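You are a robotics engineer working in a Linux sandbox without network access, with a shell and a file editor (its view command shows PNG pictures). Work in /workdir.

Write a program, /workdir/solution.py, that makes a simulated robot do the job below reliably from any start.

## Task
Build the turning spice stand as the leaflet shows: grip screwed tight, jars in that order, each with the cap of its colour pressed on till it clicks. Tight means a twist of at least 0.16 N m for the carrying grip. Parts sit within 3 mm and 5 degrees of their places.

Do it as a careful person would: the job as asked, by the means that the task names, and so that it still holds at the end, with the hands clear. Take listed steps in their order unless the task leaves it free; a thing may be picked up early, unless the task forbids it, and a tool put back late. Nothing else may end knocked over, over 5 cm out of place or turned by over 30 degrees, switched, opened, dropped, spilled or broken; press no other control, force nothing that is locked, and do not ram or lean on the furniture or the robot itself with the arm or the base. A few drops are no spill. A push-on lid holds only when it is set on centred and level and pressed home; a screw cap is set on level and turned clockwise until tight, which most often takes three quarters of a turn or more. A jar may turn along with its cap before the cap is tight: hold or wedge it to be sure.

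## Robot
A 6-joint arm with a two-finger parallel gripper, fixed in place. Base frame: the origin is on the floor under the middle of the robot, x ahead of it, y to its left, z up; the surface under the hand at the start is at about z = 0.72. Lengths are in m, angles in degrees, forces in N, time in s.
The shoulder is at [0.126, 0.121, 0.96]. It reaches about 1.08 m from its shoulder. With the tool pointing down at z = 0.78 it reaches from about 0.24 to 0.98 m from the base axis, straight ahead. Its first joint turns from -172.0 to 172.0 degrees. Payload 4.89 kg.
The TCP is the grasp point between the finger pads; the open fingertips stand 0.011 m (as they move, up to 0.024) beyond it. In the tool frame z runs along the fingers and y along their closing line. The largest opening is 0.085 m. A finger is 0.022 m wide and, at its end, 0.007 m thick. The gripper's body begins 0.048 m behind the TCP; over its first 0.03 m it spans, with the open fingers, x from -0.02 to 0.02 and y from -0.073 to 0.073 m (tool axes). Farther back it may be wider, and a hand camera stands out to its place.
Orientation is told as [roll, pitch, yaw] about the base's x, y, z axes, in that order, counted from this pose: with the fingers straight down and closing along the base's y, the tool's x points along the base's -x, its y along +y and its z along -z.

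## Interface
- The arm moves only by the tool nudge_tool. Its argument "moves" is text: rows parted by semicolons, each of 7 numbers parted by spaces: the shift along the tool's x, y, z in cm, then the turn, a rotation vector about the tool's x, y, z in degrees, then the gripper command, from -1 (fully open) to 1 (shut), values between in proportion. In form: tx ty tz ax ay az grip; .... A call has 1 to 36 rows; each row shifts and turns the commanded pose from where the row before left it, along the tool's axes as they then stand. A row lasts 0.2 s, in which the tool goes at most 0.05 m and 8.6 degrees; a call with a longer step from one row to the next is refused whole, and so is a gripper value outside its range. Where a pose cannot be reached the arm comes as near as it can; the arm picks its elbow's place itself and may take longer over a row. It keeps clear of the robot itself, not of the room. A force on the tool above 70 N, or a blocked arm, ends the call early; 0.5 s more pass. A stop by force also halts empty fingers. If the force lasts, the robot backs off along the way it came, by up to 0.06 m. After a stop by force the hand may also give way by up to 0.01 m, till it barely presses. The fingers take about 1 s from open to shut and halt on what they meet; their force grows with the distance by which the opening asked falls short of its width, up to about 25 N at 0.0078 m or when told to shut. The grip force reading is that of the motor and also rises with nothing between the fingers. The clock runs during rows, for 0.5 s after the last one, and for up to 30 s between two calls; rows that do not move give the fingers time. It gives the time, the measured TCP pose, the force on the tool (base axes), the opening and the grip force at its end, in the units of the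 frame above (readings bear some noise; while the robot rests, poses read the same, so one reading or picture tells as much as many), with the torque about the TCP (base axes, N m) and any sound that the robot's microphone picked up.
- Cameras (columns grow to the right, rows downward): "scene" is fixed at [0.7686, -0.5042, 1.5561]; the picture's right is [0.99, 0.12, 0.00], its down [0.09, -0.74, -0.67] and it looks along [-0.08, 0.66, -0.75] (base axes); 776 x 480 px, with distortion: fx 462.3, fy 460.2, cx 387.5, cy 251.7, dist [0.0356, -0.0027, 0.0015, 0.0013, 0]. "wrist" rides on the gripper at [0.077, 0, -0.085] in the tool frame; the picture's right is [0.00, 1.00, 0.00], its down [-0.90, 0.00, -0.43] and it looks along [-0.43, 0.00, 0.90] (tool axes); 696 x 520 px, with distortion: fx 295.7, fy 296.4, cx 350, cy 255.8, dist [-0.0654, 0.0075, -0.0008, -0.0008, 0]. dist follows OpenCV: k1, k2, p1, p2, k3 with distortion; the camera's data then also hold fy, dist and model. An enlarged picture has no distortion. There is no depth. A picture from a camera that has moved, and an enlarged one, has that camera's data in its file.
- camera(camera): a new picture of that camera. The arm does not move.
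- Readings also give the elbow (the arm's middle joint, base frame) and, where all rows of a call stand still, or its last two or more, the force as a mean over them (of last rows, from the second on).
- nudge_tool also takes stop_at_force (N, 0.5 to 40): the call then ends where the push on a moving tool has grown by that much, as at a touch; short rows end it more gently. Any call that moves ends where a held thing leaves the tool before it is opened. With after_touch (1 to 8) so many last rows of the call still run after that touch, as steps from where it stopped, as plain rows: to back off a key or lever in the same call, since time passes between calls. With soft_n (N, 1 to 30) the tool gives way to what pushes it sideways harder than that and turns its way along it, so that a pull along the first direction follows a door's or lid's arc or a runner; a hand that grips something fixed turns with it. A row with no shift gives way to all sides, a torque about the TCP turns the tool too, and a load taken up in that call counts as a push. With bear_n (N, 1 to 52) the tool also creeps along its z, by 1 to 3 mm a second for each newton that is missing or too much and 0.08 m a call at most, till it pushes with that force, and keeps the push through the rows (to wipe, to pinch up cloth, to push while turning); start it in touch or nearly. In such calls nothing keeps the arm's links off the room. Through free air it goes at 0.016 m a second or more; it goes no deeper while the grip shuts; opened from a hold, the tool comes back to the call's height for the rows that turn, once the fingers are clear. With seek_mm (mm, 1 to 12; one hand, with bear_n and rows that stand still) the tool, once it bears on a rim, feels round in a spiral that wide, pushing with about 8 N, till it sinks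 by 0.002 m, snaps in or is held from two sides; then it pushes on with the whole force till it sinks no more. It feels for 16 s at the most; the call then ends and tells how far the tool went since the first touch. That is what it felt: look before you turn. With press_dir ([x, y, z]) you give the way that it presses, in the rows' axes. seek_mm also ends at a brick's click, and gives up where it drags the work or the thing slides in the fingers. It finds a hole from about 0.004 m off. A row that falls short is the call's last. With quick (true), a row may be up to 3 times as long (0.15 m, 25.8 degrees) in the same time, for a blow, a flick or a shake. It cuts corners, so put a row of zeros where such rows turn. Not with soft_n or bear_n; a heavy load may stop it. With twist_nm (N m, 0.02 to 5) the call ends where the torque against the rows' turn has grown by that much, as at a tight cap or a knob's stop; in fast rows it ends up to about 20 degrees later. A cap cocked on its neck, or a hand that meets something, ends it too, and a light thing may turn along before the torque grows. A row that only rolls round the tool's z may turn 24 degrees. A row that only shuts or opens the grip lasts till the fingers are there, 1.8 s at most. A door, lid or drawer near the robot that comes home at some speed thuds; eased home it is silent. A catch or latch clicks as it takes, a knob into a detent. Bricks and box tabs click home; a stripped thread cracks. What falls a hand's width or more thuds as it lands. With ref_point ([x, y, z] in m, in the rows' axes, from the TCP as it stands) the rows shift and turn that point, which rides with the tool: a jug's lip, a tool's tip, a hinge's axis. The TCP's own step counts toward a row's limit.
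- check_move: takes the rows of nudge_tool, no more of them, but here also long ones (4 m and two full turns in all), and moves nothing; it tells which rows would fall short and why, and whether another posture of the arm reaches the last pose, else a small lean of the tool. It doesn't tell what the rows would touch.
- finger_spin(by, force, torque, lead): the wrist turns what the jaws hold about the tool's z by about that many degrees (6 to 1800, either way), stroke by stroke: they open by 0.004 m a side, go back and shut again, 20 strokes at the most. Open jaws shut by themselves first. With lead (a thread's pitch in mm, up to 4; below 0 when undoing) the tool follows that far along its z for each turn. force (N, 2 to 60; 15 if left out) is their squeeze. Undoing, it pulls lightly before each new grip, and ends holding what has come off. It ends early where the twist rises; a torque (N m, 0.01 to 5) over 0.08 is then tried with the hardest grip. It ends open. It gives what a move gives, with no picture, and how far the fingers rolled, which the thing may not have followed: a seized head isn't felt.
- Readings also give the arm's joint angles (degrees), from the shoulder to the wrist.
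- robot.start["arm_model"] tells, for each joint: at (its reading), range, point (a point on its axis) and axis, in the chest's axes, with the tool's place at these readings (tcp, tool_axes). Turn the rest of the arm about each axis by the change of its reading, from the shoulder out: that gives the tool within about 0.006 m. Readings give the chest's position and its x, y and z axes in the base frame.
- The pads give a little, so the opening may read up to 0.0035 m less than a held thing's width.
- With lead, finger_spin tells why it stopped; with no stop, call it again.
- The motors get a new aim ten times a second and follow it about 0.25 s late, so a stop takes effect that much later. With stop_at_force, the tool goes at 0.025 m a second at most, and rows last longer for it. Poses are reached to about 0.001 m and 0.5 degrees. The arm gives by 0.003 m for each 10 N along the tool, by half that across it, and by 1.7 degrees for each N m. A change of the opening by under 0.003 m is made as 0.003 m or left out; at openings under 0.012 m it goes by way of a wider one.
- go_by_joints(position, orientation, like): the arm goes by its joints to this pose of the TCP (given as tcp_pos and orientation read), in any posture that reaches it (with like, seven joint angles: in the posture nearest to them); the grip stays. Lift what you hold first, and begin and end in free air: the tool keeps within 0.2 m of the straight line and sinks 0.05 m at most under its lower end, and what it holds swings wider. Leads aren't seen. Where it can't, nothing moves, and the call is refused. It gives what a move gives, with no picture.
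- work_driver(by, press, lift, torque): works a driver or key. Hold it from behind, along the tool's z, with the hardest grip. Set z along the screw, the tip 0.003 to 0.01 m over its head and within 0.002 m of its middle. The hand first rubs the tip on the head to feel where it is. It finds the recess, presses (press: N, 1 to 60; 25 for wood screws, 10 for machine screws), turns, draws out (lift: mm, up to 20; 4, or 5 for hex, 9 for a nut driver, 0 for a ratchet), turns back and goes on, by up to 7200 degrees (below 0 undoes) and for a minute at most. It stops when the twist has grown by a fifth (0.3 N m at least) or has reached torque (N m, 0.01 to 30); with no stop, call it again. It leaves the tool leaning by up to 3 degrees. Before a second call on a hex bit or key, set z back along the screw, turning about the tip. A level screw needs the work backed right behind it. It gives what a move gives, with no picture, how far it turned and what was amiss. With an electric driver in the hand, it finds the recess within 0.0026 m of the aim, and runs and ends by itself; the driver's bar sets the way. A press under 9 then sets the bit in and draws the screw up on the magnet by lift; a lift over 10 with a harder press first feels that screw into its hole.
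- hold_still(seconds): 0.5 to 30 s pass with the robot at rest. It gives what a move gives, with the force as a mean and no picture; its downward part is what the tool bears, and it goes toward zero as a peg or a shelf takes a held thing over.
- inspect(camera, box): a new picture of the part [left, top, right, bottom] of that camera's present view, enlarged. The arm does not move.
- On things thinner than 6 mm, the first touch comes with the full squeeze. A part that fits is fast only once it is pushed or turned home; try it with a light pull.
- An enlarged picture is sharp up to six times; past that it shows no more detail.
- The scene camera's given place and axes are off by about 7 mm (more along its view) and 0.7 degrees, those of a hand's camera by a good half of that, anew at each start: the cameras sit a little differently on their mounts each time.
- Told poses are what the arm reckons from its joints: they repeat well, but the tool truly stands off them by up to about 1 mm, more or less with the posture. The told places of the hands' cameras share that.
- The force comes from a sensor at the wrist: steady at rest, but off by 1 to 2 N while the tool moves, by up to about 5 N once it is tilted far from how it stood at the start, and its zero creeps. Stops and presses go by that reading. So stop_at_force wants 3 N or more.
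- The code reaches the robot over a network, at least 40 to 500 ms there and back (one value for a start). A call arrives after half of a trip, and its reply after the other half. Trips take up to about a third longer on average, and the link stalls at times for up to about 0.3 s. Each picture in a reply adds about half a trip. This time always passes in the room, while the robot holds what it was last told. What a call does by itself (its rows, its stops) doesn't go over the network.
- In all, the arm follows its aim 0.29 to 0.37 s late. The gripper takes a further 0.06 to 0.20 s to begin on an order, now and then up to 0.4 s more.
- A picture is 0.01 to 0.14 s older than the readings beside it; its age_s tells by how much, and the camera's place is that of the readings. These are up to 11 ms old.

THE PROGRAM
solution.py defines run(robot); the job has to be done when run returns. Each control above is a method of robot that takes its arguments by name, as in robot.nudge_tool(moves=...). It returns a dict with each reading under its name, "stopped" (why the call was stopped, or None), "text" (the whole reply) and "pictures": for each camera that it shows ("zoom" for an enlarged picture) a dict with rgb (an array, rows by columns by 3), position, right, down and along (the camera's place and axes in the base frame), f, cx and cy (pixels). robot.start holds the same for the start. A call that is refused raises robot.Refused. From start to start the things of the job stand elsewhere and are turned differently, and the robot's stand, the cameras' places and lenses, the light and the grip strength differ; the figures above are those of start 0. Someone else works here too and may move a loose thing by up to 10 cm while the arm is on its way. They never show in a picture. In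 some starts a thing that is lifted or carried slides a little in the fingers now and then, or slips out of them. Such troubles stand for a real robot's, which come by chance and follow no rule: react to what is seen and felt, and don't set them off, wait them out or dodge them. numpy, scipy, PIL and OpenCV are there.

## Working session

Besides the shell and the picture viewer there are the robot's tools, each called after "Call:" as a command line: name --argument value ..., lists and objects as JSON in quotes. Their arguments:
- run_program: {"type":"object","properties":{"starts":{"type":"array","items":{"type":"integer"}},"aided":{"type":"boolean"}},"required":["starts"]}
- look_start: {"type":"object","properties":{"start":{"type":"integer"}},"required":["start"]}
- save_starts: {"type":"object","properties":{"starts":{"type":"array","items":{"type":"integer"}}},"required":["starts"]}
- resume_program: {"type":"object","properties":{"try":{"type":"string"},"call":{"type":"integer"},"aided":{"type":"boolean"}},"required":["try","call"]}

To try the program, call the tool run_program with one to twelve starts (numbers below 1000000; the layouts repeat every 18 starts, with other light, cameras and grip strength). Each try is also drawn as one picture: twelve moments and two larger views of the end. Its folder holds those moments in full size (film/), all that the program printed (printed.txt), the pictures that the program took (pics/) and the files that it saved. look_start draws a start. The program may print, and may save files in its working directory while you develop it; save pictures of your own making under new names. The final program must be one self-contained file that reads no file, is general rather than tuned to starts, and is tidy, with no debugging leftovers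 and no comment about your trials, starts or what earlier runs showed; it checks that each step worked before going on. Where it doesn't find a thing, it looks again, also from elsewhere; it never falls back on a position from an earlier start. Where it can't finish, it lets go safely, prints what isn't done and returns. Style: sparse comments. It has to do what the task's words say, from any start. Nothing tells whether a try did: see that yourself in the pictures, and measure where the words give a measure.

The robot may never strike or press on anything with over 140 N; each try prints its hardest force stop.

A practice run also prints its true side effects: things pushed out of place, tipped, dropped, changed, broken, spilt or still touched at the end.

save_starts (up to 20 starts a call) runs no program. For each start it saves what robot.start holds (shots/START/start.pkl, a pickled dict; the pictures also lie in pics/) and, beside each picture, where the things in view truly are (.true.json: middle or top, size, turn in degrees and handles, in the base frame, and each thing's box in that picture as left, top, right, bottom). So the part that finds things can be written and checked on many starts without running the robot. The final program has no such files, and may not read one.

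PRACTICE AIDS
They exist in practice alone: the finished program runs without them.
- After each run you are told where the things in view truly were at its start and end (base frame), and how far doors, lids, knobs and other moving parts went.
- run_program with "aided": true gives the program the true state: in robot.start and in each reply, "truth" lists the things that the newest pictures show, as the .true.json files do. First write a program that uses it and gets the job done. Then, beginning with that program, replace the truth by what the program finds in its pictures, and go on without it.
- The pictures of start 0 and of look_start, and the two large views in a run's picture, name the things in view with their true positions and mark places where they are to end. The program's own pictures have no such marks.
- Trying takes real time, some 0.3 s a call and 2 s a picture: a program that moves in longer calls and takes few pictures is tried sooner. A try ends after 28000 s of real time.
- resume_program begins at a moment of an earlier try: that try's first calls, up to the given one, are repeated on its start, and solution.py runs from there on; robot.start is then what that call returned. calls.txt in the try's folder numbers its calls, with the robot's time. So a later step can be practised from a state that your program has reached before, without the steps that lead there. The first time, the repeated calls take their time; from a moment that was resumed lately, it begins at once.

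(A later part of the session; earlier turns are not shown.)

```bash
        side = self.best_side(seat, bearing(seat - self.station.base.foot), 0.008)
        self.hover(seat + 0.07 * UP, side)
        rim = self.aim_at(Thing("pocket", POCKET, foot=seat), POCKET.height)
        centre = self.on_post(rim[2])
        rim = (rim + centre + PITCH * unit(rim - centre)) / 2
        if self.lower(rim, DECK_Z - 0.004, side, force=5) > DECK_Z + 0.004 and self.feel_in() > DECK_Z + 0.004:
            raise Trouble(f"the {jar.name} did not go into its pocket")
        self.let_go(0.008)
        self.mark_built(jar)
        jar.built = self.in_its_place(jar, self.look_at_stand())
        if not jar.built:
            raise Trouble(f"the {jar.name} does not stand in its pocket")

    def in_its_place(self, thing, views):
        seen = thing.moved(self.seat(thing), UP)
        return score(seen, views, standing(seen)) > SEEN and norm(seen.foot - self.seat(thing)) < 0.003

    def press_cap(self, cap):
        self.fetch(cap)
        seat, jar = self.seat(cap), self.jars[self.caps.index(cap)]
        side = self.best_side(seat, bearing(seat - self.station.base.foot), 0.008)
        self.hover(jar.point(JAR.height + 0.07), side)
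        lid = self.aim_at(jar.moved(jar.foot, UP), JAR.height)
        if self.lower(lid, seat[2] - 0.003, side, force=4) > lid[2] - 0.001:
            self.feel_in()
        clicked = heard_click(self.arm.reply) or heard_click(self.arm.send([], 6, bear_n=20))
        self.let_go(0.008)
        cap.foot, cap.axis = seat, UP
        if not (clicked or self.push_home(cap)):
            raise Trouble(f"the {cap.name} did not click")
        self.mark_built(cap)
        cap.built = self.in_its_place(cap, self.look_at_stand())
        if not cap.built:
            raise Trouble(f"the {cap.name} is not on its jar")

    def push_home(self, cap):
        """Presses a cap that lies on its jar with the shut fingertips."""
        seat = self.seat(cap)
        p = seat + UP * (CAP.height + finger_reach(0.0))
        sides = bearing(seat - self.station.base.foot) + np.array([0, 25, -25])
        axes = next(hanging(side) for side in sides if self.arm.roll_to(p, hanging(side)) is not None)
        self.travel(p + 0.03 * UP, axes)
        self.arm.set_opening(0.0)
        replies = [self.arm.go((p - 0.003 * UP, axes), step=0.003, stop_at_force=5), self.arm.send([], 8, bear_n=35)]
        self.arm.go((p + 0.03 * UP, axes), step=0.012)
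        return any(heard_click(reply) for reply in replies)

    def free_the_hand(self):
        """Puts down what the hand still holds and takes it up out of the way."""
        if self.held and self.arm.width < self.held.shape.width - 0.007:
            self.carried = self.held = None
        p, axes = self.arm.p, self.arm.axes
        if p[2] < POST_TOP + 0.08:
            way = UP if self.held else -axes[:, 2]
            self.arm.go((self.within_reach(p + 0.05 * way, axes), axes), step=0.012)
        if self.held:
            self.set_aside(way_to_rest(self.held) or STANDING)

    def survey(self):
        self.arm.opening = MAX_OPENING
        views = self.go_round(self.rounds)
        if not self.rounds:
            fit_yaw(self.station, views)
        self.rounds += 1
        if self.grip.built:
            self.find_pockets(views)
        self.identify(views)

    def next_part(self):
        return next((thing for thing in self.things if not thing.built), None)

    def fit_next(self):
        thing = self.next_part()
        if thing.shape is WASHER:
            self.prefer_nearer_washer(thing)
        {GRIP: self.screw_on, JAR: self.set_jar, CAP: self.press_cap}.get(thing.shape, self.thread)(thing)
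        print(f"The {thing.name} is in place.")

    def prefer_nearer_washer(self, thing):
        other = self.stack[2]
        if other.foot is not None and (thing.foot is None or norm(other.foot - self.seat(thing)) < norm(thing.foot - self.seat(thing))):
            thing.foot, thing.axis, other.foot, other.axis = other.foot, other.axis, thing.foot, thing.axis

    def build(self):
        self.find_base()
        troubles, fresh = collections.Counter(), False
        while self.next_part() and troubles[self.next_part()] < 6:
            try:
                if not fresh:
                    self.free_the_hand()
                    self.survey()
                    fresh = True
                self.fit_next()
            except (Trouble, self.robot.Refused) as trouble:
                print(f"Trying again: {trouble}.")
                troubles[self.next_part()] += 1
                fresh = False

    def withdraw(self):
        self.free_the_hand()
        self.travel(*self.vantage(self.station.place(0, -0.2, BOARD_Z), 0.35 * UP))
        self.arm.set_opening(MAX_OPENING)


def run(robot):
    builder = Builder(robot)
    for step in (builder.build, builder.withdraw):
        try:
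            step()
        except (Trouble, robot.Refused) as trouble:
            print(f"Stopped: {trouble}.")
    missing = [thing.name for thing in builder.things if not thing.built]
    print("Not done: " + ", ".join(missing) + "." if missing else "The spice stand is built.")
E
python3 - <<'E'
s=open('/workdir/src/c_shapes.py').read()
s=s.replace('''

class Thing:''','''
TABLE_Z, BOARD_Z, STACK_Z, DECK_Z, POST_TOP = 0.720, 0.728, 0.746, 0.768, 0.834
PITCH, CAP_SEAT = 0.073, 0.052  # the pockets' distance from the post; a cap's foot over that of its jar


class Thing:''')
open('/workdir/src/c_shapes.py','w').write(s)
s=open('/workdir/src/e_station.py').read()
s=s.replace('TABLE_Z, BOARD_Z = 0.720, 0.728\n','')
open('/workdir/src/e_station.py','w').write(s)
E
sed -i 's/c=M.Lookout(Fake(s))/c=M.Builder(Fake(s))/' dev/util.py
cat > dev/t13.py <<'E'
from util import *;load()
import sys,time
for s in map(int,sys.argv[1:]):
    c,G,TR=recorded(s);t0=time.time();c.identify(G['round']);line=[]
    for t in c.things:
        key='bearing washer' if t.shape is WASHER else t.name.replace(' cap',' jar cap')
        tr=[o for o in TR if o['name']==key]
        if t.foot is None: line.append(t.name+' MISSING');continue
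        if tr:
            d,o=min((norm(t.middle-o['centre'])*1000,o['tilt']) for o in tr)
            if d>3 or abs(t.tilt-o)>5: line.append(f'{t.name} {o} {d:.1f}mm {t.tilt-o:.0f}')
        elif t.tilt>.1: line.append(f'({t.name} tilt {t.tilt:.0f} edge {outside(c.station.local(t.middle),BOARD)*1000:.0f})')
    pickle.dump([(t.foot,t.axis) for t in c.things],open(f'dev/found{s}.pkl','wb'))
    print(s,f'{time.time()-t0:.0f}s','; '.join(line),flush=True)
E
bash dev/par.sh dev/t13.py
```

```text
Traceback (most recent call last):
  File "/workdir/dev/t13.py", line 1, in <module>
    from util import *;load()
                       ~~~~^^
  File "/workdir/dev/util.py", line 13, in load
    for f in sorted(glob.glob('/workdir/src/*.py')): exec(compile(open(f).read(),f,'exec'),__main__.__dict__)
                                                     ~~~~^^^^^^^^^^^^^^^^^^^^^^^^^^^^^^^^^^^^^^^^^^^^^^^^^^^^
  File "/workdir/src/e_station.py", line 12, in <module>
    PEG = Shape([(12, 0), (12, 12), (4.5, 12.01), (4.5, 20)], [(12, 12)], hull=[(12, 0, 12), (4.5, 0, 20)])
          ^^^^^
NameError: name 'Shape' is not defined
Traceback (most recent call last):
  File "/workdir/dev/t13.py", line 1, in <module>
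    from util import *;load()
                       ~~~~^^
  File "/workdir/dev/util.py", line 13, in load
    for f in sorted(glob.glob('/workdir/src/*.py')): exec(compile(open(f).read(),f,'exec'),__main__.__dict__)
                                                     ~~~~^^^^^^^^^^^^^^^^^^^^^^^^^^^^^^^^^^^^^^^^^^^^^^^^^^^^
  File "/workdir/src/e_station.py", line 12, in <module>
    PEG = Shape([(12, 0), (12, 12), (4.5, 12.01), (4.5, 20)], [(12, 12)], hull=[(12, 0, 12), (4.5, 0, 20)])
          ^^^^^
NameError: name 'Shape' is not definedTraceback (most recent call last):
  File "<stdin>", line 52, in <module>
  File "<stdin>", line 52, in <lambda>
ValueError: substring not found
```

```bash
cd /workdir; ls; ls -la src dev; wc -l src/*.py; cat dev/build.sh; cat dev/par.sh
```

```text
dev
pics
runs
shots
solution.py
src
start0
dev:
total 11872
drwxr-xr-x 2 agent agent    4096 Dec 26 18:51 .
drwxr-xr-x 8 agent agent    4096 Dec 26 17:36 ..
-rw-r--r-- 1 agent agent 1474160 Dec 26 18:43 a.png
-rw-r--r-- 1 agent agent 2136685 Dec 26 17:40 b.png
-rwxr-xr-x 1 agent agent     154 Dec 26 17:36 build.sh
-rw-r--r-- 1 agent agent 1287288 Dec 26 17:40 c.png
-rw-r--r-- 1 agent agent    2570 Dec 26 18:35 cal.pkl
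-rw-r--r-- 1 agent agent     926 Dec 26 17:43 cal.py
-rw-r--r-- 1 agent agent    1385 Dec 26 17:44 cal2.py
-rw-r--r-- 1 agent agent    1482 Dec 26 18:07 cal3.py
-rw-r--r-- 1 agent agent    2541 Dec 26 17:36 e1.py
-rw-r--r-- 1 agent agent    7845 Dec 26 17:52 e2.py
-rw-r--r-- 1 agent agent    1669 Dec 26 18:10 e3.py
-rw-r--r-- 1 agent agent     851 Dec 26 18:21 e4.py
-rw-r--r-- 1 agent agent     880 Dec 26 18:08 hand.py
-rw-r--r-- 1 agent agent     646 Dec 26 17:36 k.py
-rw-r--r-- 1 agent agent 1945872 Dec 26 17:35 m0.png
-rw-r--r-- 1 agent agent 2026875 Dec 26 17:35 m1.png
-rw-r--r-- 1 agent agent     176 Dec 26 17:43 m14.npy
-rw-r--r-- 1 agent agent 3123876 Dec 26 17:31 m2.png
-rw-r--r-- 1 agent agent     643 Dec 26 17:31 mont.py
-rw-r--r-- 1 agent agent     633 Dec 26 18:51 o1.txt
-rw-r--r-- 1 agent agent     633 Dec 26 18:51 o2.txt
-rw-r--r-- 1 agent agent     233 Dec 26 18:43 par.sh
-rw-r--r-- 1 agent agent    1091 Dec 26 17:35 rect.py
-rw-r--r-- 1 agent agent     590 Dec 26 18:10 st.py
-rw-r--r-- 1 agent agent     141 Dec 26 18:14 t1.py
-rw-r--r-- 1 agent agent     698 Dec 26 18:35 t10.py
-rw-r--r-- 1 agent agent     744 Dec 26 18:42 t11.py
-rw-r--r-- 1 agent agent    1038 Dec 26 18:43 t12.py
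-rw-r--r-- 1 agent agent     827 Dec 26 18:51 t13.py
-rw-r--r-- 1 agent agent    1158 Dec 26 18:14 t2.py
-rw-r--r-- 1 agent agent    1808 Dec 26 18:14 t3.py
-rw-r--r-- 1 agent agent     924 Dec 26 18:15 t4.py
-rw-r--r-- 1 agent agent    1491 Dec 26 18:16 t5.py
-rw-r--r-- 1 agent agent     620 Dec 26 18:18 t6.py
-rw-r--r-- 1 agent agent    1347 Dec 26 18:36 t7.py
-rw-r--r-- 1 agent agent    1098 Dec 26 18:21 t8.py
-rw-r--r-- 1 agent agent     861 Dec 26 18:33 t9.py
-rw-r--r-- 1 agent agent     394 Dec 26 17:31 tr.py
-rw-r--r-- 1 agent agent    5880 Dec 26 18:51 util.py

src:
total 100
drwxr-xr-x 2 agent agent  4096 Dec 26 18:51 .
drwxr-xr-x 8 agent agent  4096 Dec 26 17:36 ..
-rw-r--r-- 1 agent agent  4646 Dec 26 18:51 a_core.py
-rw-r--r-- 1 agent agent  3372 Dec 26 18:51 b_arm.py
-rw-r--r-- 1 agent agent  2165 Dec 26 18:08 b_hand.py
-rw-r--r-- 1 agent agent     0 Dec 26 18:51 c_shapes.py
-rw-r--r-- 1 agent agent  7969 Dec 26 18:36 d_view.py
-rw-r--r-- 1 agent agent  6448 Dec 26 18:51 e_station.py
-rw-r--r-- 1 agent agent  8964 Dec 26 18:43 e_tfind.py
-rw-r--r-- 1 agent agent  6054 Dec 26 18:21 f_motion.py
-rw-r--r-- 1 agent agent  8966 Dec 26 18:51 g_look.py
-rw-r--r-- 1 agent agent 11416 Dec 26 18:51 h_handle.py
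-rw-r--r-- 1 agent agent 13381 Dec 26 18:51 i_job.py
  141 src/a_core.py
   76 src/b_arm.py
   37 src/b_hand.py
    0 src/c_shapes.py
  156 src/d_view.py
  132 src/e_station.py
  151 src/e_tfind.py
  121 src/f_motion.py
  164 src/g_look.py
  212 src/h_handle.py
  288 src/i_job.py
 1478 total
#!/bin/bash
# usage: build.sh [experiment file]
cd /workdir; cat src/*.py $@ > solution.py; python3 -c "import ast;ast.parse(open('solution.py').read())"
#!/bin/bash
export OMP_NUM_THREADS=1 OPENBLAS_NUM_THREADS=1; cd /workdir
python3 $1 0 1 2 3 4 5 6 7 8 > dev/o1.txt 2>&1 &
python3 $1 9 10 11 12 13 14 15 16 17 > dev/o2.txt 2>&1; wait; cat dev/o1.txt dev/o2.txt | grep -v '^[0-9]* *$'
```

```bash
cd /workdir; cat src/a_core.py src/b_arm.py src/b_hand.py
```

```text
"""Builds the turning spice stand: bearing, turntable, collar, grip, jars and caps."""
import collections
import functools
import itertools

import cv2
import numpy as np
from scipy.optimize import linear_sum_assignment
from scipy.spatial.transform import Rotation

UP = np.array([0.0, 0.0, 1.0])
FINGERS_DOWN = np.diag([-1.0, 1.0, -1.0])
MAX_OPENING = 0.085


class Trouble(Exception):
    """A step did not work."""


# ---------------------------------------------------------------- geometry

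def unit(v):
    v = np.asarray(v, float)
    return v / np.maximum(np.linalg.norm(v, axis=-1, keepdims=True), 1e-12)


def norm(v):
    return float(np.linalg.norm(v))


def turn(vector):
    return cv2.Rodrigues(np.asarray(vector, float))[0]


def heading(degrees):
    return np.array([np.cos(np.radians(degrees)), np.sin(np.radians(degrees)), 0.0])


def bearing(v):
    return float(np.degrees(np.arctan2(v[1], v[0])))


def flat(v):
    return np.array([v[0], v[1], 0.0])


def at_height(p, z):
    return np.concatenate([p[..., :2], np.full_like(p[..., :1], z)], axis=-1)


def wrap(degrees):
    return (degrees + 180.0) % 360.0 - 180.0


def angle(a, b):
    return float(np.degrees(np.arccos(np.clip(unit(a) @ unit(b), -1, 1))))


def swing(a, b):
    """The smallest rotation that takes direction a to direction b."""
    axis = np.cross(a, b)
    if norm(axis) < 1e-9:
        axis = across(a)[0]
    return turn(unit(axis) * np.radians(angle(a, b)))


def across(axis):
    first = unit(np.cross(axis, UP if abs(axis[2]) < 0.8 else [1.0, 0.0, 0.0]))
    return first, np.cross(axis, first)


def tool_axes(z, x):
    z = unit(z)
    x = unit(x - z * (x @ z))
    return np.column_stack([x, np.cross(z, x), z])


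def hanging(side):
    """Fingers straight down, the camera towards the heading `side`."""
    return tool_axes(-UP, heading(side))


def finger_reach(width):
    """How far the fingertips stand beyond the TCP at this opening."""
    return float(np.sqrt(0.0571 ** 2 - (width / 2 - 0.0049) ** 2) - 0.0325)


# ---------------------------------------------------------------- arm

class Kinematics:
    """Closed-form model of the arm, with its lengths taken from the robot's own description."""

    def __init__(self, start):
        model = start["arm_model"]
        points = np.array(model["point"]) + start["chest position"]
        tcp = np.array(model["tcp"]) + start["chest position"]
        left, last = np.array(model["axis"][1]), np.array(model["axis"][6])

        def planar(v):
            return norm(v - left * (v @ left))

        self.origin = points[0]
        self.upper = planar(points[3] - points[1])
        self.fore = planar(points[4] - points[3])
        self.offset = (points[5] - points[0]) @ left
        self.link = abs((points[6] - points[5]) @ model["axis"][5])
        self.hand = (tcp - points[5]) @ last
        self.limits = np.array(model["range"])[[0, 1, 3, 4, 5, 6]]

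    def solve(self, p, z):
        """Five joint angles, the tool's axes at zero roll and the arm's joints' places; or None."""
        wrist = p - self.hand * z
        rel = wrist - self.origin
        radius = np.hypot(rel[0], rel[1])
        if radius < self.offset + 0.05:
            return None
        q1 = bearing(rel) - np.degrees(np.arcsin(self.offset / radius))
        out, left = heading(q1), heading(q1 + 90)
        link = unit(np.cross(left, z)) * -1.0
        knuckle = wrist - self.link * link
        u, h = (knuckle - self.origin) @ out, knuckle[2] - self.origin[2]
        bend = (u * u + h * h - self.upper ** 2 - self.fore ** 2) / (2 * self.upper * self.fore)
        if abs(bend) >= 1:
            return None
        q3 = np.arccos(bend)
        q2 = np.arctan2(u, h) - np.arctan2(self.fore * np.sin(q3), self.upper + self.fore * np.cos(q3))
        pitch = np.arctan2(link[2], link @ out)
        q5 = np.arccos(np.clip(z @ left, -1, 1))
        joints = np.array([q1, *np.degrees([q2, q3, q2 + q3 + pitch, q5])])
        elbow = self.origin + self.upper * (np.sin(q2) * out + np.cos(q2) * UP)
        return joints, tool_axes(z, -link), (elbow, knuckle - self.offset * left, knuckle, wrist)

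    def joints(self, p, axes, margin=4.0):
        """All six joint angles for a pose, or None where it is out of reach."""
        found = self.solve(p, axes[:, 2])
        if found is None:
            return None
        zero = found[1]
        q = np.append(found[0], np.degrees(np.arctan2(axes[:, 0] @ zero[:, 1], axes[:, 0] @ zero[:, 0])))
        inside = (q > self.limits[:, 0] + margin) & (q < self.limits[:, 1] - margin)
        return q if inside.all() and q[2] > 3 * margin else None


class Arm:
    """Moves the hand and keeps the latest readings."""

    def __init__(self, robot):
        self.robot = robot
        self.model = Kinematics(robot.start)
        self.offset = np.zeros(3)
        self.opening = MAX_OPENING
        self.note(robot.start)

    def note(self, reply):
        self.reply = reply
        self.p = np.array(reply["tcp_pos"], float) + self.offset
        self.axes = Rotation.from_euler("xyz", reply["orientation"], degrees=True).as_matrix() @ FINGERS_DOWN
        self.width = reply["gripper_width"]
        return reply

    def send(self, poses, pause=0, **options):
        """Runs through the poses, one row each, and then stands for `pause` rows."""
        grip = 1 - 2 * np.clip(self.opening, 0, MAX_OPENING) / MAX_OPENING
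        poses = list(poses)
        poses += [poses[-1] if poses else (self.p, self.axes)] * pause
        while poses:
            p, axes, rows = self.p, self.axes, []
            for q, frame in poses[:36]:
                shift = axes.T @ (q - p) * 100
                spin = Rotation.from_matrix(axes.T @ frame).as_rotvec(degrees=True)
                rows.append(" ".join(f"{v:.4f}" for v in (*shift, *spin, grip)))
                p, axes = q, frame
            poses = poses[36:]
            if self.note(self.robot.nudge_tool(moves="; ".join(rows), **options))["stopped"]:
                break
        return self.reply

    def line(self, start, goal, step):
        """Poses along a straight line, with the roll taking the way that its joint allows."""
        (p0, a0), (p1, a1) = start, goal
        ends = [self.model.joints(*pose, margin=-1.0) for pose in (start, goal)]
        if ends[0] is None or ends[1] is None:
            raise Trouble("a pose is out of reach")
        tip = Rotation.from_matrix(swing(a0[:, 2], a1[:, 2])).as_rotvec() * (angle(a0[:, 2], a1[:, 2]) > 1e-3)
        count = max(1, int(np.ceil(norm(p1 - p0) / step)))
        while True:
            poses = []
            for s in np.arange(1, count + 1) / count:
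                p = p0 + s * (p1 - p0)
                found = self.model.solve(p, turn(s * tip) @ a0[:, 2])
                if found is None:
                    raise Trouble("the way leads out of reach")
                roll = np.radians(ends[0][5] + s * (ends[1][5] - ends[0][5]))
                poses.append((p, found[1] @ turn(UP * roll)))
            frames = [a0] + [frame for _, frame in poses]
            worst = max(norm(cv2.Rodrigues(a.T @ b)[0]) for a, b in zip(frames, frames[1:]))
            if worst < np.radians(8.0):
                return poses
            count = int(count * worst / np.radians(7.8)) + 1

    def go(self, *goals, step=0.045, pause=0, **options):
        poses, start = [], (self.p, self.axes)
        for goal in goals:
            poses += poses[-1:] + self.line(start, goal, step)
            start = goal
        return self.send(poses, pause, **options)

    def set_opening(self, width):
        self.opening = width
        return self.send([], 1)

    def roll_to(self, p, axes):
        """How far the last joint has to turn for this pose, or None where that is out of reach."""
        here, there = self.model.joints(self.p, self.axes, margin=-1.0), self.model.joints(p, axes)
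        if there is None:
            return None
        return 0.0 if here is None else abs(there[5] - here[5])


def bar(start, end, thickness, xs, spacing):
    """Points on the four long edges and the ends of a bar that lies in the tool's y-z plane."""
    start, end = np.array(start), np.array(end)
    side = unit(end - start)[::-1] * [1, -1] * thickness / 2

    def steps(low, high, length):
        return np.linspace(low, high, int(np.ceil(length / spacing)) + 1)

    s, t, x = np.meshgrid(steps(0, 1, norm(end - start)), steps(-1, 1, thickness), steps(*xs, xs[1] - xs[0]))
    outer = (s % 1 == 0) | (np.abs(t) == 1) | (x == xs[0]) | (x == xs[1])
    return np.column_stack([x[outer], start + s[outer, None] * (end - start) + t[outer, None] * side])


@functools.lru_cache(maxsize=None)
def hand_parts(millimetres):
    """The hand at this opening as convex clouds of points in the tool's frame; the pads come first."""
    half, tip = millimetres / 2000, finger_reach(millimetres / 1000)
    joint, heel = (half + 0.0085, tip - 0.0445), (half + 0.0255, tip - 0.051)
    crank = (0.051 + 0.27 * half, -0.069 - 0.5 * half)
    finger = [bar((half + 0.0037, tip), (half + 0.0037, tip - 0.038), 0.0074, (-0.011, 0.011), 0.0075),
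              bar((half + 0.0098, tip - 0.006), (half + 0.0098, tip - 0.038), 0.005, (-0.008, 0.008), 0.011),
              bar((half + 0.002, tip - 0.043), (heel[0] + 0.005, heel[1]), 0.014, (-0.0135, 0.0135), 0.015),
              bar(heel, crank, 0.013, (-0.0135, 0.0135), 0.015),
              bar((joint[0] + 0.003, joint[1] + 0.004), (0.0127, -0.075), 0.013, (-0.0195, 0.0195), 0.02)]
    body = [bar((0, -0.049), (0, -0.075), 0.05, (-0.019, 0.019), 0.013),
            bar((0, -0.072), (0, -0.1), 0.13, (-0.015, 0.015), 0.03),
            bar((0, -0.072), (0, -0.115), 0.044, (-0.062, -0.03), 0.022),
            bar((0, -0.079), (0, -0.118), 0.032, (0.063, 0.104), 0.02)]
    t, z = np.meshgrid(np.radians(np.arange(0, 360, 24)), np.linspace(-0.072, -0.19, 7))
    barrel = np.column_stack([0.039 * np.cos(t.ravel()), 0.041 * np.sin(t.ravel()), z.ravel()])
    return [part * [1, sign, 1] for part in finger for sign in (1, -1)] + body + [barrel]


def hand_points(opening):
    return np.vstack(hand_parts(round(opening * 1000)))
```

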